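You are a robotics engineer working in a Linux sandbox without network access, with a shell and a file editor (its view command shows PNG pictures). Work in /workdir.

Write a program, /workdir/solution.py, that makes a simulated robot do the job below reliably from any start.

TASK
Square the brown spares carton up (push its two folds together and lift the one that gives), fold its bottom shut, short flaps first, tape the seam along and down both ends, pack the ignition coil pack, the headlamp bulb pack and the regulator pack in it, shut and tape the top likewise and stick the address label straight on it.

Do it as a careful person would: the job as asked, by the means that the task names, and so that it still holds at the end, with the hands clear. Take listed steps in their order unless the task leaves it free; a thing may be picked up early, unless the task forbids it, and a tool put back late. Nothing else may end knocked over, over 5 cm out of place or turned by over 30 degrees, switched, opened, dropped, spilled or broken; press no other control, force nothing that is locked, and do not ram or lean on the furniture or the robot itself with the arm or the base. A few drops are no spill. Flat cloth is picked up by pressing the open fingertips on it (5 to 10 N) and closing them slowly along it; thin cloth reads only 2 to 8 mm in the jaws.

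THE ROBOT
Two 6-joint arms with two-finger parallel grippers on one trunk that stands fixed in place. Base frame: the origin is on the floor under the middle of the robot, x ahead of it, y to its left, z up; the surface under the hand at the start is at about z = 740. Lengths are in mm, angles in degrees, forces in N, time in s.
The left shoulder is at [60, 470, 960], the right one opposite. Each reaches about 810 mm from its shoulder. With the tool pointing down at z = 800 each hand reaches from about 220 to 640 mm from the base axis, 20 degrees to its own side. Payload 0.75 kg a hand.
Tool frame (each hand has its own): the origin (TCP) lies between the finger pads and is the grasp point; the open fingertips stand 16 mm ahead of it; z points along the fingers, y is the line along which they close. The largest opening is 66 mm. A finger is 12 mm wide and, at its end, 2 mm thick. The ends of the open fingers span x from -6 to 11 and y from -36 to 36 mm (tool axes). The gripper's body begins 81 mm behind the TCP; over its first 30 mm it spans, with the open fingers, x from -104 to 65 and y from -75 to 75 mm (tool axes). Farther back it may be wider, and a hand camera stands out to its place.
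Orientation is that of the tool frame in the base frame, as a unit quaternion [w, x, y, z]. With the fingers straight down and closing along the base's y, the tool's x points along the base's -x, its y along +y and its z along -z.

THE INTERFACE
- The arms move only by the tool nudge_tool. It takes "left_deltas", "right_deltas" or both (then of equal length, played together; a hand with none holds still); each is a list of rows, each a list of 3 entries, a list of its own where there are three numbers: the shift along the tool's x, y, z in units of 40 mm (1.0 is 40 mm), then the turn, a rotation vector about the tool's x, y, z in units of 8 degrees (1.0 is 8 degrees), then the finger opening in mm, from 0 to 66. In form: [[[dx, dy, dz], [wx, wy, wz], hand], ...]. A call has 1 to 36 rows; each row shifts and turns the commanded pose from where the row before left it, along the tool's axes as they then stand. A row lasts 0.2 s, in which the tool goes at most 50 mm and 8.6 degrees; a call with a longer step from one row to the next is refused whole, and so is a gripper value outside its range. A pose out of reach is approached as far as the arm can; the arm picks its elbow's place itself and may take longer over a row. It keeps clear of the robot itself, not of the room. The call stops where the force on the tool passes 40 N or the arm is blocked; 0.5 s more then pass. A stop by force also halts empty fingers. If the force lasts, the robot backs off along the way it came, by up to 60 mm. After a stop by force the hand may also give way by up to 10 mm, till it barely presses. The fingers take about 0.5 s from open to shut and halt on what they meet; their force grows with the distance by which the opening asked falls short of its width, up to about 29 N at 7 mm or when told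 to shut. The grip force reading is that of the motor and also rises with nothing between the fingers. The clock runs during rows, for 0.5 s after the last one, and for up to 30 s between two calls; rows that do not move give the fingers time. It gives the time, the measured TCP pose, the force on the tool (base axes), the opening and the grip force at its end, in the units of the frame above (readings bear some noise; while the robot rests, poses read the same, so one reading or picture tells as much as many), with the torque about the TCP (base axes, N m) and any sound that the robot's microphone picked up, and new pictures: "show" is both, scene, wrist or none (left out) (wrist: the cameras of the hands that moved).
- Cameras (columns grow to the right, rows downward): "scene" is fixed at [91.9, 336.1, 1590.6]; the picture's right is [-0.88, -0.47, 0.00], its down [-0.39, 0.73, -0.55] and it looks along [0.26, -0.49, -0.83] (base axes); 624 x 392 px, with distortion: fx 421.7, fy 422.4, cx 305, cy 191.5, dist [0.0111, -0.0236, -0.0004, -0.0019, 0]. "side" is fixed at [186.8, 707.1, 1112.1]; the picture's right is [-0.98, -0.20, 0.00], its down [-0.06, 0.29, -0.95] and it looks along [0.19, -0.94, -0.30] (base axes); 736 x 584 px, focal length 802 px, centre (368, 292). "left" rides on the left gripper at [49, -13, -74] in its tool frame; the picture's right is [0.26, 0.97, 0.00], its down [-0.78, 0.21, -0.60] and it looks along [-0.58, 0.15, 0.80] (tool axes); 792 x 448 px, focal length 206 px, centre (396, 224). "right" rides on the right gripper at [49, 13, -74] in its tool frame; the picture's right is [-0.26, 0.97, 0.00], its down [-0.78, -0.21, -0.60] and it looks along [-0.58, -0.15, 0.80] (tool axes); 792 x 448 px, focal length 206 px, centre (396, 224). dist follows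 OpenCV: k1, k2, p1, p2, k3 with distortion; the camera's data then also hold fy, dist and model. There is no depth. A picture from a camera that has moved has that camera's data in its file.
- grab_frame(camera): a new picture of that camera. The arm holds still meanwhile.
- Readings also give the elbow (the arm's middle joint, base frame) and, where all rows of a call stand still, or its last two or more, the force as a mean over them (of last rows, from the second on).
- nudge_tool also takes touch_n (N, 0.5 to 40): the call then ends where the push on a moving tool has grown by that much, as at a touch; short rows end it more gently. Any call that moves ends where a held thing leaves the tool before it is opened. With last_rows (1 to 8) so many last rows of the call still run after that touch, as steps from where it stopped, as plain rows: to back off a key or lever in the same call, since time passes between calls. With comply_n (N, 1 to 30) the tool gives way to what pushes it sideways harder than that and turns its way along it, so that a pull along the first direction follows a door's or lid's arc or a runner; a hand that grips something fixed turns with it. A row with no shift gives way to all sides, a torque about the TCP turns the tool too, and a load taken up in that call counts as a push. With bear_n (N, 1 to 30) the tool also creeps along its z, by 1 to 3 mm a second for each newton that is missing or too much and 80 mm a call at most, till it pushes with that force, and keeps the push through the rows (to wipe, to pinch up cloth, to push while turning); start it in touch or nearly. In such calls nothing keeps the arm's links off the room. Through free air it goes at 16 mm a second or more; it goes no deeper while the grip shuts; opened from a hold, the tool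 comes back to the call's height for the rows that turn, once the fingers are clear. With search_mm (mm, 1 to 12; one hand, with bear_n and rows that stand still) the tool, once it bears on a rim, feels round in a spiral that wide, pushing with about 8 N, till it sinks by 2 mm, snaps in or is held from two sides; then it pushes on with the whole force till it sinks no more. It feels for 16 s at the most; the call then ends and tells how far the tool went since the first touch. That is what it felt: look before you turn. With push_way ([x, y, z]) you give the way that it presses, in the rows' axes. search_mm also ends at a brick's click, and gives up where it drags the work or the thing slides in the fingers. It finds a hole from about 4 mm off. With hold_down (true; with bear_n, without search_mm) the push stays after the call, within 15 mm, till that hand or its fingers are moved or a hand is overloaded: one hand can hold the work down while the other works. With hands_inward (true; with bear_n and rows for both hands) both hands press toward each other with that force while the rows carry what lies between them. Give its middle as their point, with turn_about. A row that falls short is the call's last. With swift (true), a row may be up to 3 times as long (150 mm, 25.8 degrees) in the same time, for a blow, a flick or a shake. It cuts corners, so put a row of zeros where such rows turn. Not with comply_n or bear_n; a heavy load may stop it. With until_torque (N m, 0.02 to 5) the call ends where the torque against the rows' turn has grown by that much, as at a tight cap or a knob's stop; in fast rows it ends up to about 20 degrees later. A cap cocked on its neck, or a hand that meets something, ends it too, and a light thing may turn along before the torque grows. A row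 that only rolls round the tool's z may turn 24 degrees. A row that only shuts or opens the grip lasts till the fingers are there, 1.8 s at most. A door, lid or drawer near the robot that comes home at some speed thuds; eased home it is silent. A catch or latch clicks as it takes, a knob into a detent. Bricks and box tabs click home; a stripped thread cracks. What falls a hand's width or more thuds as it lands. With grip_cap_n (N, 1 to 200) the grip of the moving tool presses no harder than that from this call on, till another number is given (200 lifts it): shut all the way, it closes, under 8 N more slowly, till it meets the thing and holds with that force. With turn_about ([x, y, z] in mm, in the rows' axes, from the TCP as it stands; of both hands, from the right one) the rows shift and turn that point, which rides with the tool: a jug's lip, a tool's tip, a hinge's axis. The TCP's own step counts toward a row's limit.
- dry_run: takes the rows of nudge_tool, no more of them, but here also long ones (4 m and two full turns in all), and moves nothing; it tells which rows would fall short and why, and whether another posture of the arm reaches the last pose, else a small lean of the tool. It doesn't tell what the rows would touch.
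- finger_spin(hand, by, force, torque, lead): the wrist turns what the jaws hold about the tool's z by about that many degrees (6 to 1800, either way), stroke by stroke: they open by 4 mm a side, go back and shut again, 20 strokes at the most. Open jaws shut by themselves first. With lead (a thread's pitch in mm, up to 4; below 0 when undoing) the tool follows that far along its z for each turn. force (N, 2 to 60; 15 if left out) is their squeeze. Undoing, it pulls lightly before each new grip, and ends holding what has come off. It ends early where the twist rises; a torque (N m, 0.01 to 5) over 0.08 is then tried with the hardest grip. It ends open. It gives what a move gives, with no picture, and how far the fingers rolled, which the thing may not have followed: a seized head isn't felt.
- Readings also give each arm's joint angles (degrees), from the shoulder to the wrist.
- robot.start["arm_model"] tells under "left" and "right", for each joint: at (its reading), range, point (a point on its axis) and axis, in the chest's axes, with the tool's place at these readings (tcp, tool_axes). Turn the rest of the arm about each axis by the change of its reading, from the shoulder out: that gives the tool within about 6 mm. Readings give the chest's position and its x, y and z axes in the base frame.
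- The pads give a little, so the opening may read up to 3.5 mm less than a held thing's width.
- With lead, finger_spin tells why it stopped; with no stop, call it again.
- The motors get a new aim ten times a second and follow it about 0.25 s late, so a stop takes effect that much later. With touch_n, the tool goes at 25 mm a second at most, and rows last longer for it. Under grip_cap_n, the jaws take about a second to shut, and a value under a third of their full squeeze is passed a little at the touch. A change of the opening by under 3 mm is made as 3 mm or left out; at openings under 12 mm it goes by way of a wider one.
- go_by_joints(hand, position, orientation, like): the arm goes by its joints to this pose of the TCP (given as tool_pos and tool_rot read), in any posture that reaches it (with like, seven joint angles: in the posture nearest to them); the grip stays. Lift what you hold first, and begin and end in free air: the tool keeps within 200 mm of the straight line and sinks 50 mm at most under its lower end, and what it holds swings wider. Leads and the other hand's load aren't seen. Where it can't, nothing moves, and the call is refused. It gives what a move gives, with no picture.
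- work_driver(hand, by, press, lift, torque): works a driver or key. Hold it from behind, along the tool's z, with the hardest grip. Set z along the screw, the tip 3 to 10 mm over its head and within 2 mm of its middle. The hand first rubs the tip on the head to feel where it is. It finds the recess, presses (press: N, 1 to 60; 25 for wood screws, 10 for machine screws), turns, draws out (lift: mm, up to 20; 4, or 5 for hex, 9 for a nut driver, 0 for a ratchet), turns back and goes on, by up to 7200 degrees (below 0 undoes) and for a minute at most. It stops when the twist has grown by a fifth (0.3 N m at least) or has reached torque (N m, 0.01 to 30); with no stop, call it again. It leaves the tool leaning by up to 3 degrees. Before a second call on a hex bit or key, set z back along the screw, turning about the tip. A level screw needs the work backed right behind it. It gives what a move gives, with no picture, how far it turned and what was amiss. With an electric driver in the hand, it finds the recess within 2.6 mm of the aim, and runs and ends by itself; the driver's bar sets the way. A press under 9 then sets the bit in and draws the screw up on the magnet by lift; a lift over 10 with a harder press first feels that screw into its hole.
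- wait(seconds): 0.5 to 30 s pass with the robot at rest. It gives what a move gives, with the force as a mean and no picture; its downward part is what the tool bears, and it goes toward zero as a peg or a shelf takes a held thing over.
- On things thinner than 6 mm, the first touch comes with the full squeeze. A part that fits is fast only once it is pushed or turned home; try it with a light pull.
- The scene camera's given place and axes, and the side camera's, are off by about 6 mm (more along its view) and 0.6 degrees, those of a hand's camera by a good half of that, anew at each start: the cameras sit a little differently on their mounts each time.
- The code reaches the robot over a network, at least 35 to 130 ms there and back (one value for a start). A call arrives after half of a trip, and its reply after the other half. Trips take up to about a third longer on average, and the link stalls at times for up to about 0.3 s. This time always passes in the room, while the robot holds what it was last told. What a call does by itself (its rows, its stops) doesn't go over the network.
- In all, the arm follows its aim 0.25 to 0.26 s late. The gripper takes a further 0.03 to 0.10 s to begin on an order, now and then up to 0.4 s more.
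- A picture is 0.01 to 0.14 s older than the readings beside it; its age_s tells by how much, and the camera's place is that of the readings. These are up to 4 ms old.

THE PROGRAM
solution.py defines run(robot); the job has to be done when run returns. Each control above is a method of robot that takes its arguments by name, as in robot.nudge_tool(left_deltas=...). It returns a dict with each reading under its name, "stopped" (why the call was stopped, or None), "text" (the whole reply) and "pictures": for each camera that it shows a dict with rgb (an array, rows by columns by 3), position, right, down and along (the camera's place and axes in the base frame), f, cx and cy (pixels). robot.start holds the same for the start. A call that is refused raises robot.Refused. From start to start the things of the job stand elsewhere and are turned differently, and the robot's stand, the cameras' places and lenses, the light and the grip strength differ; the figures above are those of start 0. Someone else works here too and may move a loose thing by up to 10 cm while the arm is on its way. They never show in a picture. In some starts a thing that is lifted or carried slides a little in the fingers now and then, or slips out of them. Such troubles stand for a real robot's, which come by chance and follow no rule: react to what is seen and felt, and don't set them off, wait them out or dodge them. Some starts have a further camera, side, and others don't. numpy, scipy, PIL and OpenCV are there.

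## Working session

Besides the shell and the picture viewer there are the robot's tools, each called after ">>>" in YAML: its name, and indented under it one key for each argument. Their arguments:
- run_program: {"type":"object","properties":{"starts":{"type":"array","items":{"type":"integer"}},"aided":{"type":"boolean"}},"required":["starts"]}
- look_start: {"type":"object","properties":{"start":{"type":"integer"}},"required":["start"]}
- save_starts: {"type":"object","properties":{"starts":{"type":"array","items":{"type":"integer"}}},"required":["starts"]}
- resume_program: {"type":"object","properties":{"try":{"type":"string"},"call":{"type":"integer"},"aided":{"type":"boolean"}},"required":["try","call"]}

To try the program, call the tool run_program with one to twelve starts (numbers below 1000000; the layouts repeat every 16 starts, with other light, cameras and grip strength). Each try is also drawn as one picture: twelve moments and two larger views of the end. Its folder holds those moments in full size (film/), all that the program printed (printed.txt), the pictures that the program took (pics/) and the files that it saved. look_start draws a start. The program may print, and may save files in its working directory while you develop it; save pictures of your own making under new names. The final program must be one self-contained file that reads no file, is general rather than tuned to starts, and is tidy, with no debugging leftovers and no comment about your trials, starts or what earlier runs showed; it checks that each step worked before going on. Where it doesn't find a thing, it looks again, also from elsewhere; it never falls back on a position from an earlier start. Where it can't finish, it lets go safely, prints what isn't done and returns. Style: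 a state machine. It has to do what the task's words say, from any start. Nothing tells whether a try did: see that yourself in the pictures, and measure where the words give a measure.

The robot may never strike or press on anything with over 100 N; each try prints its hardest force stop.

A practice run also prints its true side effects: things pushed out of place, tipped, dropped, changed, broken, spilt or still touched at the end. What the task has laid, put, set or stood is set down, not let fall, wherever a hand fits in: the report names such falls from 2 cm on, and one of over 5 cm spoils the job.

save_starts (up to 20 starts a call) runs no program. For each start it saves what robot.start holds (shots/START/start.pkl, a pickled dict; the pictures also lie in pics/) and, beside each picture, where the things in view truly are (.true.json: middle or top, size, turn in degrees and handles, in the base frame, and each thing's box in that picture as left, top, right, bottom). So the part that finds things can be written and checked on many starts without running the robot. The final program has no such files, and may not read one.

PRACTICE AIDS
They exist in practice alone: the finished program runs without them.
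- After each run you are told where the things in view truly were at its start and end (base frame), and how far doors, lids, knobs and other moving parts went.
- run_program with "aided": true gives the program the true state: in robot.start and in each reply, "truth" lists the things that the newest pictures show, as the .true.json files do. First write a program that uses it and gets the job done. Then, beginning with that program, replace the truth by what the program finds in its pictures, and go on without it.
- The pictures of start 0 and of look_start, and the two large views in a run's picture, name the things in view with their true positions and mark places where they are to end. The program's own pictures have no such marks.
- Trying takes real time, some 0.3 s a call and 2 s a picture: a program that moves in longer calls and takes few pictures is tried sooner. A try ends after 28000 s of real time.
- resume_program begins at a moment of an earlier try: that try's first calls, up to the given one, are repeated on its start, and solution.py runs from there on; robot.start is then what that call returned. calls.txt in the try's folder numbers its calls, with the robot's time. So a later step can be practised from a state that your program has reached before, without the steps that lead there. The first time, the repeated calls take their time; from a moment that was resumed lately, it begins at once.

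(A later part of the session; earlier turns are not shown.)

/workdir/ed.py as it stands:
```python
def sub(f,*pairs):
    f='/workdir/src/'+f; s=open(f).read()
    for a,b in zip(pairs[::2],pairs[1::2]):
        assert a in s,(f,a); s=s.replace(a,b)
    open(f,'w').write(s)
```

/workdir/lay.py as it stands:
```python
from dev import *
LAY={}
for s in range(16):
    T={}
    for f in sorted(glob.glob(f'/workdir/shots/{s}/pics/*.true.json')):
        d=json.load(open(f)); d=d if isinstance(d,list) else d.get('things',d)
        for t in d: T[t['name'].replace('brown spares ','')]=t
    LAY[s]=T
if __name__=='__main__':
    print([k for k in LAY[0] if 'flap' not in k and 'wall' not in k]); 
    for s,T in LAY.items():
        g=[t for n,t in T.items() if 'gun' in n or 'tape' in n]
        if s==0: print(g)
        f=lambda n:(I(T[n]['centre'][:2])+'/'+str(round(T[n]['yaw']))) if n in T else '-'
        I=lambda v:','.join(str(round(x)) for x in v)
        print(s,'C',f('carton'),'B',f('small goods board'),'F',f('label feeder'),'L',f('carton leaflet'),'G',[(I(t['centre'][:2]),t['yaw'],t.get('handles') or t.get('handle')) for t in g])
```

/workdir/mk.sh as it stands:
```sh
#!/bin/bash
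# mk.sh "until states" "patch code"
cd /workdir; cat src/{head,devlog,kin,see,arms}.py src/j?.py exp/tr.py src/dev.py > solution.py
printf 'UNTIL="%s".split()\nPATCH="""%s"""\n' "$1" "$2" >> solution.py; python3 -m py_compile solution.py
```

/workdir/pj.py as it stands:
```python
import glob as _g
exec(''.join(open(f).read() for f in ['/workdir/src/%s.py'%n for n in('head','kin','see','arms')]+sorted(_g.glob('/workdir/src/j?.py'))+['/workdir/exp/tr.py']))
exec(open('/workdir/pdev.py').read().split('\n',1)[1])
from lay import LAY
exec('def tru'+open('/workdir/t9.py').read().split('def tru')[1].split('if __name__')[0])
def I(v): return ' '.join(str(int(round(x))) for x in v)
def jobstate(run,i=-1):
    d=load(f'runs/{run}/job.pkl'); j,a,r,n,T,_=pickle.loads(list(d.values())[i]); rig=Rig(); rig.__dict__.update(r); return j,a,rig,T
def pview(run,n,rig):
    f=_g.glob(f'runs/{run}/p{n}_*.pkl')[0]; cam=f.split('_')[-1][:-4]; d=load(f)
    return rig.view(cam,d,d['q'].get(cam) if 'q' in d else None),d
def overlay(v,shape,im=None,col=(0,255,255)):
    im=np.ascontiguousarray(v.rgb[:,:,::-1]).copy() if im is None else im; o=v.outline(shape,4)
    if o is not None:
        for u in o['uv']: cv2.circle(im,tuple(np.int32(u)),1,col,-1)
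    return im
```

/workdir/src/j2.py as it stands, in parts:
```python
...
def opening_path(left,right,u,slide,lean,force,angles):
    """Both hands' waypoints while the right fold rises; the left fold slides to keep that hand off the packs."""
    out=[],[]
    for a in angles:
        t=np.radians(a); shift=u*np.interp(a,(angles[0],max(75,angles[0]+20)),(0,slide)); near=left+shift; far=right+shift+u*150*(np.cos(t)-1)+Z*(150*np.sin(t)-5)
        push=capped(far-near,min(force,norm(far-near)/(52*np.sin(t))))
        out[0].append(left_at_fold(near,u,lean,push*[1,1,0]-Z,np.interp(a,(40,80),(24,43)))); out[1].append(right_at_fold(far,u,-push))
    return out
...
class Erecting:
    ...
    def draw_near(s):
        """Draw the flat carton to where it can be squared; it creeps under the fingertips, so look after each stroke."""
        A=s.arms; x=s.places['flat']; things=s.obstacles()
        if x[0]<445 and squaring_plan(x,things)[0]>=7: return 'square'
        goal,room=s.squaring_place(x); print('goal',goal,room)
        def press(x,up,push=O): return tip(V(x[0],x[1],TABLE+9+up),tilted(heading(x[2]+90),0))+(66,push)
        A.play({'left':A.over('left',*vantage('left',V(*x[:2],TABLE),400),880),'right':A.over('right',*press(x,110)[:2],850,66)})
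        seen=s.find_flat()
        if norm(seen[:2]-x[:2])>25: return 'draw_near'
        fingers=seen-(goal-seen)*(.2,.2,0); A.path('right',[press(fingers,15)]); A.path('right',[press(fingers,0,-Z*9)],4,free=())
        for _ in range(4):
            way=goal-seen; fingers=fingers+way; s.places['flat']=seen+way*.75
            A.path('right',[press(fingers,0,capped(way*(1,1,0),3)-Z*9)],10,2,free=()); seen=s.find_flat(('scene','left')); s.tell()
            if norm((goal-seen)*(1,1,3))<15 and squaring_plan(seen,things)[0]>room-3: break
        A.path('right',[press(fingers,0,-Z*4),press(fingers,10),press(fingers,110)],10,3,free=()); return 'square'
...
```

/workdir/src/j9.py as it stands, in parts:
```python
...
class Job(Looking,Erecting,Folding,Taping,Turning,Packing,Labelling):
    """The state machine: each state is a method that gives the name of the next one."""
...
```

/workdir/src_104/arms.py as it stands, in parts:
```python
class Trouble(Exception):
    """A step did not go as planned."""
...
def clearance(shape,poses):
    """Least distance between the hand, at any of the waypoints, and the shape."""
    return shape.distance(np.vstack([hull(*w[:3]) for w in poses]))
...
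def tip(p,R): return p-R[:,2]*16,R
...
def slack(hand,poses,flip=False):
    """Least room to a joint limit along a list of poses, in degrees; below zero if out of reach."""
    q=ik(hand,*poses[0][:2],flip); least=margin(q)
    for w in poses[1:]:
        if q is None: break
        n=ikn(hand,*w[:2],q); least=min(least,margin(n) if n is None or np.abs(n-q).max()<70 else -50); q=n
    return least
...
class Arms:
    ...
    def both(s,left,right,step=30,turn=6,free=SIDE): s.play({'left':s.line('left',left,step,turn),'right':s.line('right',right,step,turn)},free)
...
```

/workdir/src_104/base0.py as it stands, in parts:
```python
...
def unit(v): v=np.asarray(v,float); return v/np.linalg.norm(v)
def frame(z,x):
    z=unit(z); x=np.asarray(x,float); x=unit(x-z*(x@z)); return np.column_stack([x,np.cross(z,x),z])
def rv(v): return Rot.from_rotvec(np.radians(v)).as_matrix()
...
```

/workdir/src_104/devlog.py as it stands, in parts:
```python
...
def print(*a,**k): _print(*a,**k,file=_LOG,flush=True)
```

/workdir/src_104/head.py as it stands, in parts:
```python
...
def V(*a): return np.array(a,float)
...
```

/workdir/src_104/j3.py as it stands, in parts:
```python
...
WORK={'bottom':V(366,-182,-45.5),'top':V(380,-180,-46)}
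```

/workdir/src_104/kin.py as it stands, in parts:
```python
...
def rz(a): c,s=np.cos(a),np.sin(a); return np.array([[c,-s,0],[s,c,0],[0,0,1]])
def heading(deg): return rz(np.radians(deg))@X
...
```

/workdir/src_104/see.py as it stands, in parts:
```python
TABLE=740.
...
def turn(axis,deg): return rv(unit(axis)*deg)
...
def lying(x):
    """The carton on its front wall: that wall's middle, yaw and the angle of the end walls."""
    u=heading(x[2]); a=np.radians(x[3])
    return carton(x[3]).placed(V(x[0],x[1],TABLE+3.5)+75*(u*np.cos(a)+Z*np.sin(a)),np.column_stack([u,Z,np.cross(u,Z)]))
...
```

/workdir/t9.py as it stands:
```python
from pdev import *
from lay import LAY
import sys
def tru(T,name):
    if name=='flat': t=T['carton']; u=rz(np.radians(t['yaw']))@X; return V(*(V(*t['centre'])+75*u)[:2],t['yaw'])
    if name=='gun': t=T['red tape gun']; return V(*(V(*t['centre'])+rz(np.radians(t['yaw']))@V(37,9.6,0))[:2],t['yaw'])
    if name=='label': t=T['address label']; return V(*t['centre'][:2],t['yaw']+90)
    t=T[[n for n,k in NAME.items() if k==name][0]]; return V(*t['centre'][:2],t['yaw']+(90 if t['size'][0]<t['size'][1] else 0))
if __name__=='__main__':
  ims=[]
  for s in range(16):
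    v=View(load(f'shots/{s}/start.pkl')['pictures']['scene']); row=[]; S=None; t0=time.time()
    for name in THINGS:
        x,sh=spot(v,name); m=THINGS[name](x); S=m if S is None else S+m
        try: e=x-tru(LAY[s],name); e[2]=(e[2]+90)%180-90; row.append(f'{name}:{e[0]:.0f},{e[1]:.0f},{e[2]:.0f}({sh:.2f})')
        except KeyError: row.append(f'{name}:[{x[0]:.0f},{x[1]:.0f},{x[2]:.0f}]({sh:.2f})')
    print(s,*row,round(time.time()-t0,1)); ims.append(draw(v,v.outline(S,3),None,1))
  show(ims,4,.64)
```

>>> run_program:
  starts: [26,13,14,9]
  aided: true

```text
start 26: the program ran to its end; ended at 161 s after 93 calls; force stops 0; side effects: none; picture: runs/105_start26/film.png
truly, at the start (base frame, mm): brown spares carton middle [472.0, -208.0, 742.0], turned -94.0 degrees; ignition coil pack middle [372.0, 110.0, 770.0], turned -75.0 degrees; brown spares carton inside top [428.0, -205.0, 818.0], turned -94.0 degrees; headlamp bulb pack middle [356.0, -5.0, 771.0], turned -75.0 degrees; regulator pack middle [443.0, 17.0, 767.0], turned -75.0 degrees; address label middle [567.0, 111.0, 815.0], turned -80.0 degrees; small goods board middle [389.0, 45.0, 744.0], turned -75.0 degrees; brown spares carton left bottom flap middle [390.0, -167.0, 748.0], turned to 0.0 degrees (shut 90.0, open 0.0); brown spares carton front bottom flap middle [384.0, -202.0, 742.0], turned to 0.0 degrees (shut 90.0, open 0.0); label feeder middle [593.0, 115.0, 777.0], turned -80.0 degrees; brown spares carton back bottom flap middle [374.0, -352.0, 751.0], turned to 0.0 degrees (shut 90.0, open 0.0); brown spares carton left wall middle [475.0, -173.0, 748.0], turned to 2.0 degrees (shut 90.0, open 0.0); brown spares carton back wall middle [463.0,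 -358.0, 751.0], turned to 178.0 degrees (shut 90.0, open 0.0); brown spares carton right bottom flap middle [376.0, -387.0, 744.0], turned to -0.0 degrees (shut 90.0, open 0.0); brown spares carton right wall middle [460.0, -393.0, 744.0], turned to 2.0 degrees (shut 90.0, open 0.0); brown spares carton left top flap middle [559.0, -178.0, 748.0], turned to 0.0 degrees (shut 90.0, open 0.0)
truly, at the end (base frame, mm): brown spares carton middle [367.0, -284.0, 742.0], turned -79.0 degrees; ignition coil pack middle [372.0, 110.0, 770.0], turned -75.0 degrees; brown spares carton inside top [323.0, -293.0, 818.0], turned -79.0 degrees; headlamp bulb pack middle [356.0, -5.0, 771.0], turned -75.0 degrees; regulator pack middle [443.0, 17.0, 767.0], turned -75.0 degrees; address label middle [567.0, 111.0, 815.0], turned -80.0 degrees; brown spares carton back wall middle [370.0, -298.0, 895.0], turned to 95.2 degrees (shut 90.0, open 0.0); brown spares carton back bottom flap middle [283.0, -315.0, 895.0], turned to 0.0 degrees (shut 90.0, open 0.0); brown spares carton back top flap middle [457.0, -280.0, 895.0], turned to 0.0 degrees (shut 90.0, open 0.0); brown spares carton right wall middle [390.0, -401.0, 818.0], turned to 84.8 degrees (shut 90.0, open 0.0); brown spares carton right bottom flap middle [307.0, -417.0, 818.0], turned to -0.0 degrees (shut 90.0, open 0.0); brown spares carton right top flap middle [474.0, -384.0, 818.0], turned to -0.0 degrees (shut 90.0, open 0.0); brown spares carton left wall middle [346.0, -181.0, 819.0], turned to 84.8 degrees (shut 90.0, open 0.0); brown spares carton left bottom flap middle [263.0, -198.0, 819.0], turned to 0.0 degrees (shut 90.0, open 0.0); brown spares carton left top flap middle [429.0, -165.0, 819.0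], turned to 0.0 degrees (shut 90.0, open 0.0); brown spares carton front bottom flap middle [280.0, -302.0, 742.0], turned to 0.1 degrees (shut 90.0, open 0.0)
truly, parts that move: brown spares carton left bottom flap turns from 90 (shut) to 0 (open) degrees: 0 at the start, 0 to 0 on the way, 0 at the end; brown spares carton front bottom flap turns from 90 (shut) to 0 (open) degrees: 0 at the start, 0 to 0.1 on the way, 0.1 at the end; brown spares carton back bottom flap turns from 90 (shut) to 0 (open) degrees: 0 at the start, 0 to 0 on the way, 0 at the end; brown spares carton left wall turns from 90 (shut) to 0 (open) degrees: 2 at the start, 2 to 135 on the way, 84.8 at the end; brown spares carton back wall turns from 90 (shut) to 0 (open) degrees: 178 at the start, 45 to 178 on the way, 95.2 at the end; brown spares carton right bottom flap turns from 90 (shut) to 0 (open) degrees: -0 at the start, -0 to -0 on the way, -0 at the end; brown spares carton right wall turns from 90 (shut) to 0 (open) degrees: 2 at the start, 2 to 135 on the way, 84.8 at the end; brown spares carton left top flap turns from 90 (shut) to 0 (open) degrees: 0 at the start, 0 to 0 on the way, 0 at the end

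start 13: the program ran to its end; ended at 107 s after 54 calls; force stops 0; side effects: none; picture: runs/105_start13/film.png
truly, at the start (base frame, mm): brown spares carton middle [468.0, -155.0, 742.0], turned -80.0 degrees; ignition coil pack middle [391.0, 176.0, 770.0], turned -100.0 degrees; brown spares carton inside top [424.0, -163.0, 818.0], turned -80.0 degrees; headlamp bulb pack middle [328.0, 78.0, 771.0], turned -100.0 degrees; regulator pack middle [417.0, 62.0, 767.0], turned -100.0 degrees; address label middle [569.0, 112.0, 815.0], turned -116.0 degrees; small goods board middle [380.0, 109.0, 744.0], turned -100.0 degrees; brown spares carton front bottom flap middle [380.0, -170.0, 742.0], turned to 0.0 degrees (shut 90.0, open 0.0); brown spares carton left bottom flap middle [378.0, -135.0, 748.0], turned to 0.0 degrees (shut 90.0, open 0.0); brown spares carton back bottom flap middle [406.0, -318.0, 751.0], turned to 0.0 degrees (shut 90.0, open 0.0); brown spares carton left wall middle [461.0, -120.0, 748.0], turned to 2.0 degrees (shut 90.0, open 0.0); label feeder middle [593.0, 100.0, 777.0], turned -116.0 degrees; brown spares carton back wall middle [494.0, -302.0, 751.0], turned to 178.0 degrees (shut 90.0, open 0.0); brown spares carton left top flap middle [545.0, -105.0, 748.0], turned to 0.0 degrees (shut 90.0, open 0.0); brown spares carton front top flap middle [555.0, -139.0, 742.0], turned to 0.0 degrees (shut 90.0, open 0.0); brown spares carton back top flap middle [581.0, -287.0, 751.0], turned to 0.0 degrees (shut 90.0, open 0.0)
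truly, at the end (base frame, mm): brown spares carton middle [424.0, -226.0, 742.0], turned -73.0 degrees; ignition coil pack middle [391.0, 176.0, 770.0], turned -100.0 degrees; brown spares carton inside top [382.0, -239.0, 818.0], turned -73.0 degrees; headlamp bulb pack middle [328.0, 78.0, 771.0], turned -100.0 degrees; regulator pack middle [417.0, 62.0, 767.0], turned -100.0 degrees; address label middle [569.0, 112.0, 815.0], turned -116.0 degrees; brown spares carton back wall middle [429.0, -242.0, 894.0], turned to 96.7 degrees (shut 90.0, open 0.0); brown spares carton back bottom flap middle [344.0, -268.0, 894.0], turned to -0.0 degrees (shut 90.0, open 0.0); brown spares carton back top flap middle [514.0, -216.0, 894.0], turned to 0.0 degrees (shut 90.0, open 0.0); brown spares carton right wall middle [459.0, -341.0, 818.0], turned to 83.3 degrees (shut 90.0, open 0.0); brown spares carton right bottom flap middle [378.0, -366.0, 818.0], turned to -0.0 degrees (shut 90.0, open 0.0); brown spares carton right top flap middle [541.0, -316.0, 818.0], turned to -0.0 degrees (shut 90.0, open 0.0); brown spares carton left wall middle [394.0, -127.0, 818.0], turned to 83.3 degrees (shut 90.0, open 0.0); brown spares carton left bottom flap middle [313.0, -152.0, 818.0], turned to 1.3 degrees (shut 90.0, open 0.0); brown spares carton left top flap middle [476.0, -102.0, 818.0], turned to 0.0 degrees (shut 90.0, open 0.0); brown spares carton front bottom flap middle [339.0, -251.0, 742.0], turned to 0.9 degrees (shut 90.0, open 0.0)
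truly, parts that move: brown spares carton front bottom flap turns from 90 (shut) to 0 (open) degrees: 0 at the start, 0 to 0.9 on the way, 0.9 at the end; brown spares carton left bottom flap turns from 90 (shut) to 0 (open) degrees: 0 at the start, 0 to 7.6 on the way, 1.3 at the end; brown spares carton back bottom flap turns from 90 (shut) to 0 (open) degrees: 0 at the start, 0 to 0 on the way, -0 at the end; brown spares carton left wall turns from 90 (shut) to 0 (open) degrees: 2 at the start, 2 to 135 on the way, 83.3 at the end; brown spares carton back wall turns from 90 (shut) to 0 (open) degrees: 178 at the start, 45 to 178 on the way, 96.7 at the end; brown spares carton left top flap turns from 90 (shut) to 0 (open) degrees: 0 at the start, 0 to 0 on the way, 0 at the end; brown spares carton front top flap turns from 90 (shut) to 0 (open) degrees: 0 at the start, 0 to 0.2 on the way, 0.2 at the end; brown spares carton back top flap turns from 90 (shut) to 0 (open) degrees: 0 at the start, 0 to 0 on the way, 0 at the end

start 14: the program ran to its end; ended at 105 s after 55 calls; force stops 0; side effects: none; picture: runs/105_start14/film.png
truly, at the start (base frame, mm): brown spares carton middle [458.0, -138.0, 742.0], turned -85.0 degrees; ignition coil pack middle [382.0, 248.0, 770.0], turned -90.0 degrees; brown spares carton inside top [414.0, -142.0, 818.0], turned -85.0 degrees; headlamp bulb pack middle [337.0, 140.0, 771.0], turned -90.0 degrees; regulator pack middle [427.0, 140.0, 767.0], turned -90.0 degrees; address label middle [571.0, 178.0, 815.0], turned -110.0 degrees; brown spares carton left bottom flap middle [370.0, -110.0, 748.0], turned to 0.0 degrees (shut 90.0, open 0.0); brown spares carton front bottom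 flap middle [370.0, -146.0, 742.0], turned to 0.0 degrees (shut 90.0, open 0.0); brown spares carton left wall middle [455.0, -103.0, 748.0], turned to 2.0 degrees (shut 90.0, open 0.0); small goods board middle [382.0, 180.0, 744.0], turned -90.0 degrees; brown spares carton back bottom flap middle [383.0, -295.0, 751.0], turned to 0.0 degrees (shut 90.0, open 0.0); brown spares carton left top flap middle [540.0, -95.0, 748.0], turned to 0.0 degrees (shut 90.0, open 0.0); brown spares carton back wall middle [472.0, -287.0, 751.0], turned to 178.0 degrees (shut 90.0, open 0.0); brown spares carton front top flap middle [547.0, -130.0, 742.0], turned to 0.0 degrees (shut 90.0, open 0.0); brown spares carton back top flap middle [560.0, -279.0, 751.0], turned to 0.0 degrees (shut 90.0, open 0.0); label feeder middle [596.0, 169.0, 777.0], turned -110.0 degrees
truly, at the end (base frame, mm): brown spares carton middle [439.0, -183.0, 742.0], turned -84.0 degrees; ignition coil pack middle [382.0, 248.0, 770.0], turned -90.0 degrees; brown spares carton inside top [395.0, -188.0, 818.0], turned -84.0 degrees; headlamp bulb pack middle [337.0, 140.0, 771.0], turned -90.0 degrees; regulator pack middle [427.0, 140.0, 767.0], turned -90.0 degrees; address label middle [571.0, 178.0, 815.0], turned -110.0 degrees; brown spares carton back wall middle [441.0, -200.0, 894.0], turned to 96.7 degrees (shut 90.0, open 0.0); brown spares carton back top flap middle [529.0, -190.0, 894.0], turned to -0.0 degrees (shut 90.0, open 0.0); brown spares carton back bottom flap middle [353.0, -209.0, 894.0], turned to 0.0 degrees (shut 90.0, open 0.0); brown spares carton right wall middle [452.0, -303.0, 818.0], turned to 83.3 degrees (shut 90.0, open 0.0); brown spares carton right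 top flap middle [537.0, -293.0, 818.0], turned to -0.0 degrees (shut 90.0, open 0.0); brown spares carton right bottom flap middle [368.0, -312.0, 818.0], turned to -0.0 degrees (shut 90.0, open 0.0); brown spares carton left bottom flap middle [344.0, -89.0, 818.0], turned to -0.0 degrees (shut 90.0, open 0.0); brown spares carton left wall middle [428.0, -80.0, 818.0], turned to 83.3 degrees (shut 90.0, open 0.0); brown spares carton left top flap middle [512.0, -71.0, 818.0], turned to -0.0 degrees (shut 90.0, open 0.0); brown spares carton front top flap middle [527.0, -173.0, 742.0], turned to 0.1 degrees (shut 90.0, open 0.0)
truly, parts that move: brown spares carton left bottom flap turns from 90 (shut) to 0 (open) degrees: 0 at the start, 0 to 0 on the way, -0 at the end; brown spares carton front bottom flap turns from 90 (shut) to 0 (open) degrees: 0 at the start, 0 to 0.7 on the way, 0.7 at the end; brown spares carton left wall turns from 90 (shut) to 0 (open) degrees: 2 at the start, 2 to 135 on the way, 83.3 at the end; brown spares carton back bottom flap turns from 90 (shut) to 0 (open) degrees: 0 at the start, 0 to 0 on the way, 0 at the end; brown spares carton left top flap turns from 90 (shut) to 0 (open) degrees: 0 at the start, 0 to 0 on the way, -0 at the end; brown spares carton back wall turns from 90 (shut) to 0 (open) degrees: 178 at the start, 45 to 178 on the way, 96.7 at the end; brown spares carton front top flap turns from 90 (shut) to 0 (open) degrees: 0 at the start, 0 to 0.1 on the way, 0.1 at the end; brown spares carton back top flap turns from 90 (shut) to 0 (open) degrees: 0 at the start, 0 to 0 on the way, -0 at the end

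start 9: the program ran to its end; ended at 106 s after 54 calls; force stops 0; side effects: none; picture: runs/105_start9/film.png
truly, at the start (base frame, mm): brown spares carton middle [488.0, -150.0, 742.0], turned -80.0 degrees; ignition coil pack middle [393.0, 215.0, 770.0], turned -98.0 degrees; brown spares carton inside top [444.0, -158.0, 818.0], turned -80.0 degrees; headlamp bulb pack middle [333.0, 115.0, 771.0], turned -98.0 degrees; regulator pack middle [422.0, 102.0, 767.0], turned -98.0 degrees; address label middle [590.0, 92.0, 815.0], turned -91.0 degrees; brown spares carton left bottom flap middle [398.0, -131.0, 748.0], turned to 0.0 degrees (shut 90.0, open 0.0); brown spares carton front bottom flap middle [401.0, -166.0, 742.0], turned to 0.0 degrees (shut 90.0, open 0.0); brown spares carton left wall middle [482.0, -115.0, 748.0], turned to 2.0 degrees (shut 90.0, open 0.0); brown spares carton back bottom flap middle [428.0, -313.0, 751.0], turned to 0.0 degrees (shut 90.0, open 0.0); brown spares carton back wall middle [515.0, -297.0, 751.0], turned to 178.0 degrees (shut 90.0, open 0.0); brown spares carton left top flap middle [565.0, -100.0, 748.0], turned to 0.0 degrees (shut 90.0, open 0.0); brown spares carton front top flap middle [575.0, -134.0, 742.0], turned to 0.0 degrees (shut 90.0, open 0.0); small goods board middle [383.0, 148.0, 744.0], turned -98.0 degrees; brown spares carton back top flap middle [602.0, -281.0, 751.0], turned to 0.0 degrees (shut 90.0, open 0.0); red tape gun middle [460.0, -533.0, 769.0], turned 7.0 degrees
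truly, at the end (base frame, mm): brown spares carton middle [426.0, -213.0, 742.0], turned -73.0 degrees; ignition coil pack middle [393.0, 215.0, 770.0], turned -98.0 degrees; brown spares carton inside top [384.0, -226.0, 818.0], turned -73.0 degrees; headlamp bulb pack middle [333.0, 115.0, 771.0], turned -98.0 degrees; regulator pack middle [422.0, 102.0, 767.0], turned -98.0 degrees; address label middle [590.0, 92.0, 815.0], turned -91.0 degrees; brown spares carton back wall middle [432.0, -233.0, 894.0], turned to 98.0 degrees (shut 90.0, open 0.0); brown spares carton back bottom flap middle [347.0, -259.0, 894.0], turned to 0.0 degrees (shut 90.0, open 0.0); brown spares carton back top flap middle [517.0, -207.0, 894.0], turned to 0.0 degrees (shut 90.0, open 0.0); brown spares carton right wall middle [462.0, -330.0, 818.0], turned to 82.0 degrees (shut 90.0, open 0.0); brown spares carton right bottom flap middle [380.0, -355.0, 818.0], turned to -0.0 degrees (shut 90.0, open 0.0); brown spares carton right top flap middle [543.0, -305.0, 818.0], turned to -0.0 degrees (shut 90.0, open 0.0); brown spares carton left wall middle [397.0, -116.0, 818.0], turned to 82.0 degrees (shut 90.0, open 0.0); brown spares carton left bottom flap middle [316.0, -142.0, 818.0], turned to 1.3 degrees (shut 90.0, open 0.0); brown spares carton left top flap middle [478.0, -91.0, 818.0], turned to 0.0 degrees (shut 90.0, open 0.0); brown spares carton front bottom flap middle [341.0, -239.0, 742.0], turned to 0.0 degrees (shut 90.0, open 0.0)
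truly, parts that move: brown spares carton left bottom flap turns from 90 (shut) to 0 (open) degrees: 0 at the start, 0 to 9 on the way, 1.3 at the end; brown spares carton front bottom flap turns from 90 (shut) to 0 (open) degrees: 0 at the start, 0 to 0 on the way, 0 at the end; brown spares carton left wall turns from 90 (shut) to 0 (open) degrees: 2 at the start, 2 to 135 on the way, 82 at the end; brown spares carton back bottom flap turns from 90 (shut) to 0 (open) degrees: 0 at the start, 0 to 0 on the way, 0 at the end; brown spares carton back wall turns from 90 (shut) to 0 (open) degrees: 178 at the start, 45 to 178 on the way, 98 at the end; brown spares carton left top flap turns from 90 (shut) to 0 (open) degrees: 0 at the start, 0 to 0 on the way, 0 at the end; brown spares carton front top flap turns from 90 (shut) to 0 (open) degrees: 0 at the start, 0 to 0.3 on the way, 0.3 at the end; brown spares carton back top flap turns from 90 (shut) to 0 (open) degrees: 0 at the start, 0 to 0 on the way, 0 at the end
```

```bash
cd /workdir; for s in 26 13 14 9; do echo "# $s"; grep -v "cal flat" runs/105_start$s/log.txt | grep "^==\|^goal\|found\|^plan\|: " | cut -c1-110; done
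```

```text
# 26
== survey call 0 t=0 real=0
== draw_near call 16 t=39 real=49
goal [ 375.  -288.4  -75.8] 9.682784219329267
   found 22 [468.0, -285.4, -94.0] [0.9 0.8] 0.74
   found 27 [388.5, -295.6, -86.5] [1.4 1.1] 0.81
   found 31 [377.7, -291.0, -82.9] [1.4 1.1] 0.77
   found 35 [376.9, -290.2, -82.4] [1.4 1.1] 0.77
   found 39 [374.3, -289.9, -81.4] [1.4 1.1] 0.77
== square call 41 t=94 real=118
   found 45 [374.1, -287.5, -81.3] [1.2 0.8] 0.64
plan -1.6386531805214304 60 30 33
== draw_near call 42 t=98 real=122
goal [ 375.  -287.5  -75.3] 9.957448266161023
   found 49 [372.9, -286.8, -81.3] [1.  0.8] 0.69
   found 54 [373.9, -285.7, -81.0] [1.4 1.1] 0.79
   found 58 [374.0, -285.8, -80.9] [1.4 1.1] 0.79
   found 62 [374.1, -286.3, -80.7] [1.4 1.1] 0.8
   found 66 [372.7, -289.3, -80.2] [1.4 1.1] 0.81
== square call 68 t=120 real=149
   found 72 [372.2, -294.1, -79.0] [1.1 0.8] 0.6
plan 4.943773715861493 60 20 0
== upend call 92 t=161 real=193
== end call 93 t=161 real=193
# 13
== survey call 0 t=0 real=0
== draw_near call 16 t=36 real=48
goal [ 415.  -225.6  -73.4] 9.44772883025642
   found 22 [480.1, -224.9, -80.5] [1.  0.9] 0.61
   found 27 [418.3, -227.7, -74.7] [1.6 1.2] 0.66
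== square call 29 t=67 real=72
   found 33 [419.8, -222.9, -75.0] [1.2 0.8] 0.6
plan 6.586261605244726 70 30 33
== upend call 53 t=107 real=117
== end call 54 t=107 real=117
# 14
== survey call 0 t=0 real=0
== draw_near call 16 t=35 real=47
goal [ 435.  -171.6  -85.2] 9.03243462158957
   found 22 [465.5, -209.9, -86.0] [1.  0.9] 0.66
   found 27 [439.6, -176.8, -83.9] [1.6 1.3] 0.81
== square call 29 t=64 real=69
   found 33 [441.7, -177.1, -83.2] [1.2 0.8] 0.65
plan 7.3695179739175245 70 0 0
== upend call 54 t=104 real=116
== end call 55 t=104 real=116
# 9
== survey call 0 t=0 real=0
== draw_near call 16 t=36 real=48
goal [ 435.  -212.4  -73.1] 9.61262259056349
   found 22 [508.2, -220.5, -80.1] [1.  0.9] 0.66
   found 27 [432.7, -217.1, -73.5] [1.5 1.2] 0.77
== square call 29 t=66 real=71
   found 33 [433.9, -214.0, -73.3] [1.1 0.8] 0.7
plan 10 70 30 33
== upend call 53 t=106 real=117
== end call 54 t=106 real=117
```

```bash
cd /workdir && python3 - <<'E'
from ed import sub
sub('j2.py',"fingers=fingers+way;","fingers=fingers+way*(1.05,1.05,1.3);")
E
cat > exp/x.py <<'E'
_oo=Job.open_out
def oo(s,left,right,u,slide,lean,force,angle):
    Job.open_out=_oo
    A=s.arms; A.both(*opening_path(left,right,u,slide,lean,force,np.linspace(angle,80,20)),free=()); raise Trouble('test')
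Job.open_out=oo
E
./mk.sh "short_flaps" "$(cat exp/x.py)"
```

```text
(no output)
```

>>> resume_program:
  try: "105_start13"
  call: 29
  aided: true

```text
start 13: the program ran to its end; ended at 256 s after 117 calls; force stops 0; side effects: none; picture: runs/106_start13/film.png
truly, at the start (base frame, mm): brown spares carton middle [468.0, -155.0, 742.0], turned -80.0 degrees; ignition coil pack middle [391.0, 176.0, 770.0], turned -100.0 degrees; brown spares carton inside top [424.0, -163.0, 818.0], turned -80.0 degrees; headlamp bulb pack middle [328.0, 78.0, 771.0], turned -100.0 degrees; regulator pack middle [417.0, 62.0, 767.0], turned -100.0 degrees; address label middle [569.0, 112.0, 815.0], turned -116.0 degrees; small goods board middle [380.0, 109.0, 744.0], turned -100.0 degrees; brown spares carton front bottom flap middle [380.0, -170.0, 742.0], turned to 0.0 degrees (shut 90.0, open 0.0); brown spares carton left bottom flap middle [378.0, -135.0, 748.0], turned to 0.0 degrees (shut 90.0, open 0.0); brown spares carton back bottom flap middle [406.0, -318.0, 751.0], turned to 0.0 degrees (shut 90.0, open 0.0); brown spares carton left wall middle [461.0, -120.0, 748.0], turned to 2.0 degrees (shut 90.0, open 0.0); label feeder middle [593.0, 100.0, 777.0], turned -116.0 degrees; brown spares carton back wall middle [494.0, -302.0, 751.0], turned to 178.0 degrees (shut 90.0, open 0.0); brown spares carton left top flap middle [545.0, -105.0, 748.0], turned to 0.0 degrees (shut 90.0, open 0.0); brown spares carton front top flap middle [555.0, -139.0, 742.0], turned to 0.0 degrees (shut 90.0, open 0.0); brown spares carton back top flap middle [581.0, -287.0, 751.0], turned to 0.0 degrees (shut 90.0, open 0.0)
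truly, at the end (base frame, mm): brown spares carton middle [419.0, -241.0, 742.0], turned -59.0 degrees; ignition coil pack middle [391.0, 176.0, 770.0], turned -100.0 degrees; headlamp bulb pack middle [328.0, 78.0, 771.0], turned -100.0 degrees; regulator pack middle [417.0, 62.0, 767.0], turned -100.0 degrees; address label middle [569.0, 112.0, 815.0], turned -116.0 degrees; brown spares carton back bottom flap middle [353.0, -303.0, 894.0], turned to 0.0 degrees (shut 90.0, open 0.0); brown spares carton right bottom flap middle [409.0, -388.0, 818.0], turned to 0.0 degrees (shut 90.0, open 0.0); brown spares carton back wall middle [429.0, -257.0, 894.0], turned to 97.2 degrees (shut 90.0, open 0.0); brown spares carton right wall middle [482.0, -344.0, 818.0], turned to 82.8 degrees (shut 90.0, open 0.0); red tape gun middle [450.0, -551.0, 769.0], turned 2.0 degrees; brown spares carton left bottom flap middle [294.0, -197.0, 818.0], turned to 0.0 degrees (shut 90.0, open 0.0); brown spares carton front bottom flap middle [343.0, -287.0, 742.0], turned to 0.5 degrees (shut 90.0, open 0.0); brown spares carton back top flap middle [505.0, -211.0, 894.0], turned to 0.1 degrees (shut 90.0, open 0.0); brown spares carton left wall middle [366.0, -153.0, 818.0], turned to 82.8 degrees (shut 90.0, open 0.0); brown spares carton right top flap middle [555.0, -300.0, 818.0], turned to -0.0 degrees (shut 90.0, open 0.0)
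truly, parts that move: brown spares carton front bottom flap turns from 90 (shut) to 0 (open) degrees: 0 at the start, 0 to 0.5 on the way, 0.5 at the end; brown spares carton left bottom flap turns from 90 (shut) to 0 (open) degrees: 0 at the start, 0 to 0 on the way, 0 at the end; brown spares carton back bottom flap turns from 90 (shut) to 0 (open) degrees: 0 at the start, 0 to 0 on the way, 0 at the end; brown spares carton left wall turns from 90 (shut) to 0 (open) degrees: 2 at the start, 2 to 135 on the way, 82.8 at the end; brown spares carton back wall turns from 90 (shut) to 0 (open) degrees: 178 at the start, 45 to 178 on the way, 97.2 at the end; brown spares carton left top flap turns from 90 (shut) to 0 (open) degrees: 0 at the start, 0 to 0 on the way, 0 at the end; brown spares carton front top flap turns from 90 (shut) to 0 (open) degrees: 0 at the start, 0 to 1.2 on the way, 1.2 at the end; brown spares carton back top flap turns from 90 (shut) to 0 (open) degrees: 0 at the start, 0 to 0.1 on the way, 0.1 at the end
```

```bash
cd /workdir && cat > lg.sh <<'E'
#!/bin/bash
# lg.sh [grep pattern] : log of the last run
d=$(ls -d /workdir/runs/[0-9]* | tail -1); echo $d; grep -E "${1:-.}" $d/log.txt | cut -c1-${2:-170}
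E
chmod +x lg.sh; ./lg.sh
```

```text
/workdir/runs/106_start13
resumed (np.float64(0.10000000000002274), '/workdir/runs/105_start13/job.pkl')
== square call 29 t=67 real=0
   found 33 [419.7, -222.6, -74.9] [1.2 0.8] 0.58
plan 7.139628392621184 70 30 33
   T  c 419 -227 746 l -75/0 hz -0.00 th 2 B 0/0/0/- T 0/0/0/- | l e -1 2 -2 f 0 0 -5 g0 r e -3 0 -3 f 0 -1 -2 g66
   T  c 419 -227 746 l -75/0 hz -0.00 th 2 B 0/0/0/- T 0/0/0/- | l e 0 0 0 f 0 0 0 g0 r e 2 1 0 f 0 0 0 g66
   T  c 420 -227 746 l -74/0 hz 0.00 th 2 B 0/0/0/- T 0/0/0/- | l e 1 -2 -1 f -1 -2 2 g0 r e -3 -1 0 f 1 7 -1 g66
gave 14 369.58510173008796 8.13296612390684
   T  c 418 -222 777 l -73/-0 hz -0.00 th 26 B 0/0/0/- T 0/0/0/- | l e -2 -5 -1 f 0 -6 4 g0 r e -1 -2 3 f 0 15 -10 g66
square: test
   T tr1 c 421 -232 819 l -73/-1 hz 0.00 th 82 B 0/0/0/0 T 0/0/0/0 | l e -2 -3 -1 f 1 -1 1 g0 r e -2 3 1 f 1 4 -4 g66
== recover call 46 t=89 real=26
== inspect call 53 t=95 real=31
inspect [('384 -170 -58 8', np.float64(0.25)), ('380 -174 -58 29', np.float64(0.55)), ('379 -179 -58 39', np.float64(0.21)), ('370 -176 -61 58', np.float64(0.13)), ('386 
== reopen call 60 t=112 real=49
   T  c 415 -236 818 l -59/0 hz -0.00 th 94 B -/0/0/0 T 1/0/0/0 | l e 3 0 -1 f -1 2 2 g0 r e -1 -1 -2 f -1 4 -2 g66
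   T  c 414 -234 818 l -59/-0 hz 0.00 th 96 B 0/0/0/0 T 1/0/-/0 | l e -2 1 -4 f -1 2 2 g66 r e -3 1 -3 f -2 1 -4 g66
   T  c 390 -199 796 l -59/0 hz -0.00 th 135 B 0/0/0/0 T 1/0/-/0 | l e -1 2 -2 f 0 0 0 g66 r e 2 -9 2 f 0 6 -12 g65
   T  c 424 -249 818 l -59/0 hz -0.00 th 83 B 0/0/0/0 T -/0/0/0 | l e -1 1 0 f 1 -1 -1 g66 r e 0 -2 -3 f -1 1 3 g66
== upend call 74 t=152 real=86
   found 79 [417.6, -236.1, -58.8, 83.2] [1.  1.1] 0.53
upend: the right hand cannot reach [ 278. -341.  928.]
   T tr2 c 424 -249 818 l -59/0 hz -0.00 th 83 B 0/0/0/0 T -/0/0/0 | l e 0 2 2 f 1 -1 -2 g66 r e -2 -2 1 f 19 11 -5 g66
== recover call 76 t=157 real=93
== inspect call 86 t=163 real=96
inspect [('419 -239 -56 9', np.float64(0.15)), ('416 -240 -55 14', np.float64(0.15)), ('430 -237 -57 42', np.float64(0.09)), ('417 -241 -58 61', np.float64(0.08)), ('419 
== upend call 93 t=178 real=112
   found 98 [420.3, -236.2, -58.5, 81.9] [1.2 1.5] 0.6
upend: the right hand cannot reach [ 283. -345.  928.]
   T tr3 c 424 -249 818 l -59/0 hz -0.00 th 83 B 0/0/0/0 T -/0/0/0 | l e -5 4 -4 f -1 1 3 g66 r e -1 1 2 f -6 -3 -1 g66
== recover call 95 t=187 real=120
== inspect call 105 t=192 real=122
inspect [('419 -238 -56 9', np.float64(0.15)), ('419 -240 -55 15', np.float64(0.13)), ('417 -244 -55 39', np.float64(0.1)), ('411 -237 -55 58', np.float64(0.1)), ('420 -2
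== upend call 112 t=207 real=139
   found 117 [420.8, -236.7, -58.6, 81.9] [1.2 1.5] 0.6
upend: the right hand cannot reach [ 284. -345.  928.]
   T tr4 c 424 -249 818 l -59/0 hz -0.00 th 83 B 0/0/0/0 T -/0/0/0 | l e -2 -2 -5 f -3 1 6 g66 r e 1 2 2 f -38 -23 -1 g66
== recover call 114 t=216 real=147
== inspect call 124 t=221 real=150
inspect [('405 -251 -59 5', np.float64(0.09)), ('416 -241 -54 16', np.float64(0.14)), ('430 -235 -57 41', np.float64(0.1)), ('415 -240 -58 60', np.float64(0.09)), ('420 -
== upend call 131 t=236 real=166
   found 136 [420.8, -237.3, -58.5, 81.9] [1.2 1.5] 0.54
upend: the right hand cannot reach [ 284. -346.  928.]
   T tr5 c 424 -249 818 l -59/0 hz -0.00 th 83 B 0/0/0/0 T -/0/0/0 | l e -3 1 -5 f -1 1 5 g66 r e -2 0 4 f 18 10 -6 g66
== finish call 133 t=245 real=174
   T n c 424 -249 818 l -59/0 hz -0.00 th 83 B 0/0/0/0 T -/0/-/0 | l e -2 3 -3 f -1 0 2 g66 r e -2 -1 -2 f 1 1 1 g66
Not done: folding the bottom, taping the bottom, packing, folding the top, taping the top, sticking the label on straight
== end call 146 t=256 real=181
```

```bash
cd /workdir && cat > o22.py <<'E'
from pj import *
def path(x,skew=0,goal_x=400,tilt=15,back=110):
    u=heading(x[2]); c=lying(x).C[3]; h=np.cross(Z,u); edge=V(c[0],c[1],TABLE)+h*126; grip=Z*155.3-h*178; out=[]
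    for k in np.linspace(0,1,20):
        T=rv(-u*90*k); t=np.radians(tilt*np.interp(k,(.7,1),(1,0)))
        out.append(tip(edge+h*(goal_x-78.5-edge[0])*min(1,k*2.2)+Z*4*np.sin(np.pi*k)+T@grip,T@turn(Z,skew)@frame(h*np.cos(t)-Z*np.sin(t),u)))
    p,R=out[0]; a=unit(R[:,2]*[1,1,0])
    return [(p-R[:,2]*120+Z*110,R),(p-R[:,2]*back,R),(p-a*100+Z*6,R),(p-a*50,R)],out
for X0 in(350,390,430,470):
  for Y0 in(-300,-240,-180,-120):
    print(X0,Y0,*['%4d/%3d/%3d'%(slack('right',sum(path(V(X0,Y0,yaw,83)),[])),slack('right',path(V(X0,Y0,yaw,83))[1]),min(99,clearance(STAND,sum(path(V(X0,Y0,yaw,83)),[])))) for yaw in(-115,-100,-90,-80,-72,-65,-58)])
E
python3 o22.py; grep -h -A1 "^== upend" runs/10[0-5]*/log.txt | grep found | awk '{print $3,$4,$5,$6}' | tr '\n' ' '
```

```text
350 -300   16/ 39/ 14   21/ 25/ 14   15/ 16/ 14    5/  8/ 14   -2/  3/ 14  -50/-50/ 14  -50/-50/ 14
350 -240   16/ 40/ 14   23/ 37/ 14   27/ 28/ 14   17/ 19/ 14    7/ 13/ 14    0/  9/ 14   -8/  7/ 14
350 -180   14/ 37/ 14   24/ 42/ 14   30/ 39/ 14   28/ 31/ 14   18/ 24/ 14   10/ 20/ 14    2/ 16/ 14
350 -120   11/ 32/ 14   24/ 35/ 14   31/ 31/ 14   27/ 27/ 14   23/ 23/ 14   18/ 18/ 14  -99/-99/ 14
390 -300   22/ 41/ 14   26/ 27/ 14   15/ 18/ 14    4/ 11/ 14   -5/  8/ 14  -50/-50/ 14  -50/-50/ 14
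390 -240   20/ 43/ 14   29/ 38/ 14   27/ 29/ 14   15/ 21/ 14    5/ 16/ 14   -1/ 14/ 14   -5/-50/ 14
390 -180   18/ 38/ 14   29/ 41/ 14   36/ 39/ 14   27/ 33/ 14   17/ 27/ 14    9/ 23/ 14    3/ 13/ 14
390 -120   16/ 31/ 14   29/ 33/ 14   31/ 31/ 14   28/ 28/ 14   25/ 25/ 14   21/ 22/ 14   14/ 18/ 14
430 -300   27/ 44/ 19   28/ 30/ 14   15/ 21/ 14    3/ 15/ 18  -50/  6/ 20  -50/-50/ 20  -50/-50/ 20
430 -240   25/ 44/ 19   36/ 41/ 14   27/ 32/ 14   15/ 25/ 18    6/ 20/ 20  -50/  7/ 20  -50/-50/ 20
430 -180   23/ 37/ 19   35/ 40/ 14   39/ 39/ 14   27/ 35/ 18   17/ 30/ 20   11/ 22/ 20  -50/-50/ 20
430 -120   20/ 30/ 19   32/ 32/ 14   31/ 31/ 14   29/ 29/ 18   27/ 27/ 20   22/ 25/ 20   16/ 17/ 20
470 -300   33/ 47/ 20   29/ 34/ 20   17/ 26/ 20    6/ 20/ 20  -50/-50/ 20  -50/-50/ 27  -50/-50/ 27
470 -240   30/ 42/ 20   41/ 44/ 20   28/ 35/ 20   16/ 28/ 20    9/ 17/ 20  -50/-50/ 27  -50/-50/ 27
470 -180   27/ 35/ 20   39/ 39/ 20   39/ 39/ 20   28/ 38/ 20   20/ 31/ 20   14/ 14/ 27  -50/-50/ 27
470 -120   24/ 28/ 20   31/ 31/ 20   31/ 31/ 20   30/ 30/ 20   29/ 29/ 20   24/ 27/ 27   10/ 10/ 27
[425.4, -220.0, -100.7, 83.5] [386.5, -193.1, -95.8, 82.6] [441.9, -220.0, -86.5, 82.7] [390.5, -224.0, -90.3, 81.2] [441.3, -218.5, -86.5, 82.4] [434.5, -134.4, -82.0, 82.2] [389.1, -216.5, -92.4, 82.8] [383.2, -155.4, -110.7, 83.2] [389.0, -205.3, -90.6, 83.1] [385.0, -262.7, -92.8, 81.5] [372.8, -203.2, -98.3, 82.8] [423.5, -236.2, -80.4, 83.1] [377.8, -270.6, -82.2, 82.6] [401.2, -223.8, -90.2, 82.3] [426.4, -222.2, -98.2, 82.4] [443.9, -220.4, -87.2, 82.9] [386.6, -195.9, -95.9, 83.3] [438.1, -213.4, -87.4, 81.8] [424.9, -232.9, -80.8, 82.8] [401.3, -234.3, -86.0, 81.2] [358.2, -221.4, -78.8, 82.9] [430.0, -124.1, -81.6, 82.4] [351.3, -217.5, -91.0, 82.9] [381.9, -163.9, -110.5, 83.5] [369.6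, -210.8, -89.8, 82.7] [389.8, -264.3, -92.4, 80.8] [424.6, -233.5, -80.4, 82.6] [344.4, -222.4, -85.8, 82.9] [425.3, -123.3, -83.5, 82.4] [355.0, -216.5, -91.9, 82.9] [382.3, -160.9, -110.5, 83.4] [370.1, -209.6, -90.9, 82.6] [395.8, -264.9, -90.9, 81.8] [364.7, -265.6, -84.7, 84.0] 
```

```bash
cd /workdir && cat > o22.py <<'E'
from pj import *
def path(x,skew=0,goal_x=400,tilt=15,back=110):
    u=heading(x[2]); c=lying(x).C[3]; h=np.cross(Z,u); edge=V(c[0],c[1],TABLE)+h*126; grip=Z*155.3-h*178; out=[]
    for k in np.linspace(0,1,20):
        T=rv(-u*90*k); t=np.radians(tilt*np.interp(k,(.7,1),(1,0)))
        out.append(tip(edge+h*(goal_x-78.5-edge[0])*min(1,k*2.2)+Z*4*np.sin(np.pi*k)+T@grip,T@turn(Z,skew)@frame(h*np.cos(t)-Z*np.sin(t),u)))
    p,R=out[0]; a=unit(R[:,2]*[1,1,0]); pre=[(p-R[:,2]*120+Z*110,R),(p-R[:,2]*back,R),(p-a*100+Z*6,R),(p-a*50,R)]
    p,R=out[-1]; c=p+R[:,2]*16-h*76.8; p=p+R[:,2]*16; goal=WORK['bottom']; post=[]
    for k in np.linspace(0,1,14)[1:]:
        T=rz(np.radians(goal[2]-x[2])*k); post.append(tip(c+V(*(goal[:2]-c[:2]),0)*k+T@(p-c),T@R))
    return pre+out+post+[(post[-1][0]+Z*110,post[-1][1])]
for X0 in(330,390,450,500):
  for Y0 in(-360,-300,-240,-120):
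    print(X0,Y0,*['%4d@%3d'%max((min(slack('right',path(V(X0,Y0,yaw,83),k)),10)-abs(k)/100,k) for k in(0,-10,-20,-30,10,20)) for yaw in(-125,-115,-100,-90,-80,-72,-65,-58,-50)])
E
python3 o22.py
```

```text
330 -360   10@  0   10@  0   10@  0    9@-10    9@-30    9@-30    3@-30   -2@-30  -50@  0
330 -300   10@  0   10@  0   10@  0   10@  0    9@-10    9@-20    9@-30    9@-30    1@-30
330 -240    9@ 10   10@  0   10@  0   10@  0   10@  0    9@-10    9@-10    9@-20    9@-30
330 -120    9@ 20    9@ 10   10@  0   10@  0   10@  0   10@  0   10@  0    5@ 10  -99@  0
390 -360   10@  0   10@  0   10@  0    9@-10    9@-20    9@-30    5@-30   -2@-30  -50@  0
390 -300   10@  0   10@  0   10@  0   10@  0    9@-10    9@-20    9@-30    8@-30    0@-30
390 -240   10@  0   10@  0   10@  0   10@  0   10@  0    9@-10    9@-20    9@-20    9@-30
390 -120    9@ 10   10@  0   10@  0   10@  0   10@  0   10@  0   10@  0   10@  0  -50@ 20
450 -360   10@  0   10@  0   10@  0    9@-10    9@-20    9@-30    6@-30    0@-30   -3@-30
450 -300   10@  0   10@  0   10@  0   10@  0    9@-10    9@-20    9@-30    9@-30    3@-30
450 -240   10@  0   10@  0   10@  0   10@  0   10@  0    9@-10    9@-20    9@-20    9@-30
450 -120   10@  0   10@  0   10@  0   10@  0   10@  0   10@  0   10@  0   10@  0    9@-10
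500 -360   10@  0   10@  0   10@  0    9@-10    9@-20    9@-30    9@-30    7@-30  -50@  0
500 -300   10@  0   10@  0   10@  0   10@  0    9@  0    9@-10    9@-20    9@-30    9@-30
500 -240   10@  0   10@  0   10@  0   10@  0   10@  0   10@  0    9@-10    9@-20    9@-30
500 -120   10@  0   10@  0   10@  0   10@  0   10@  0   10@  0   10@  0    9@-10    9@-20
```

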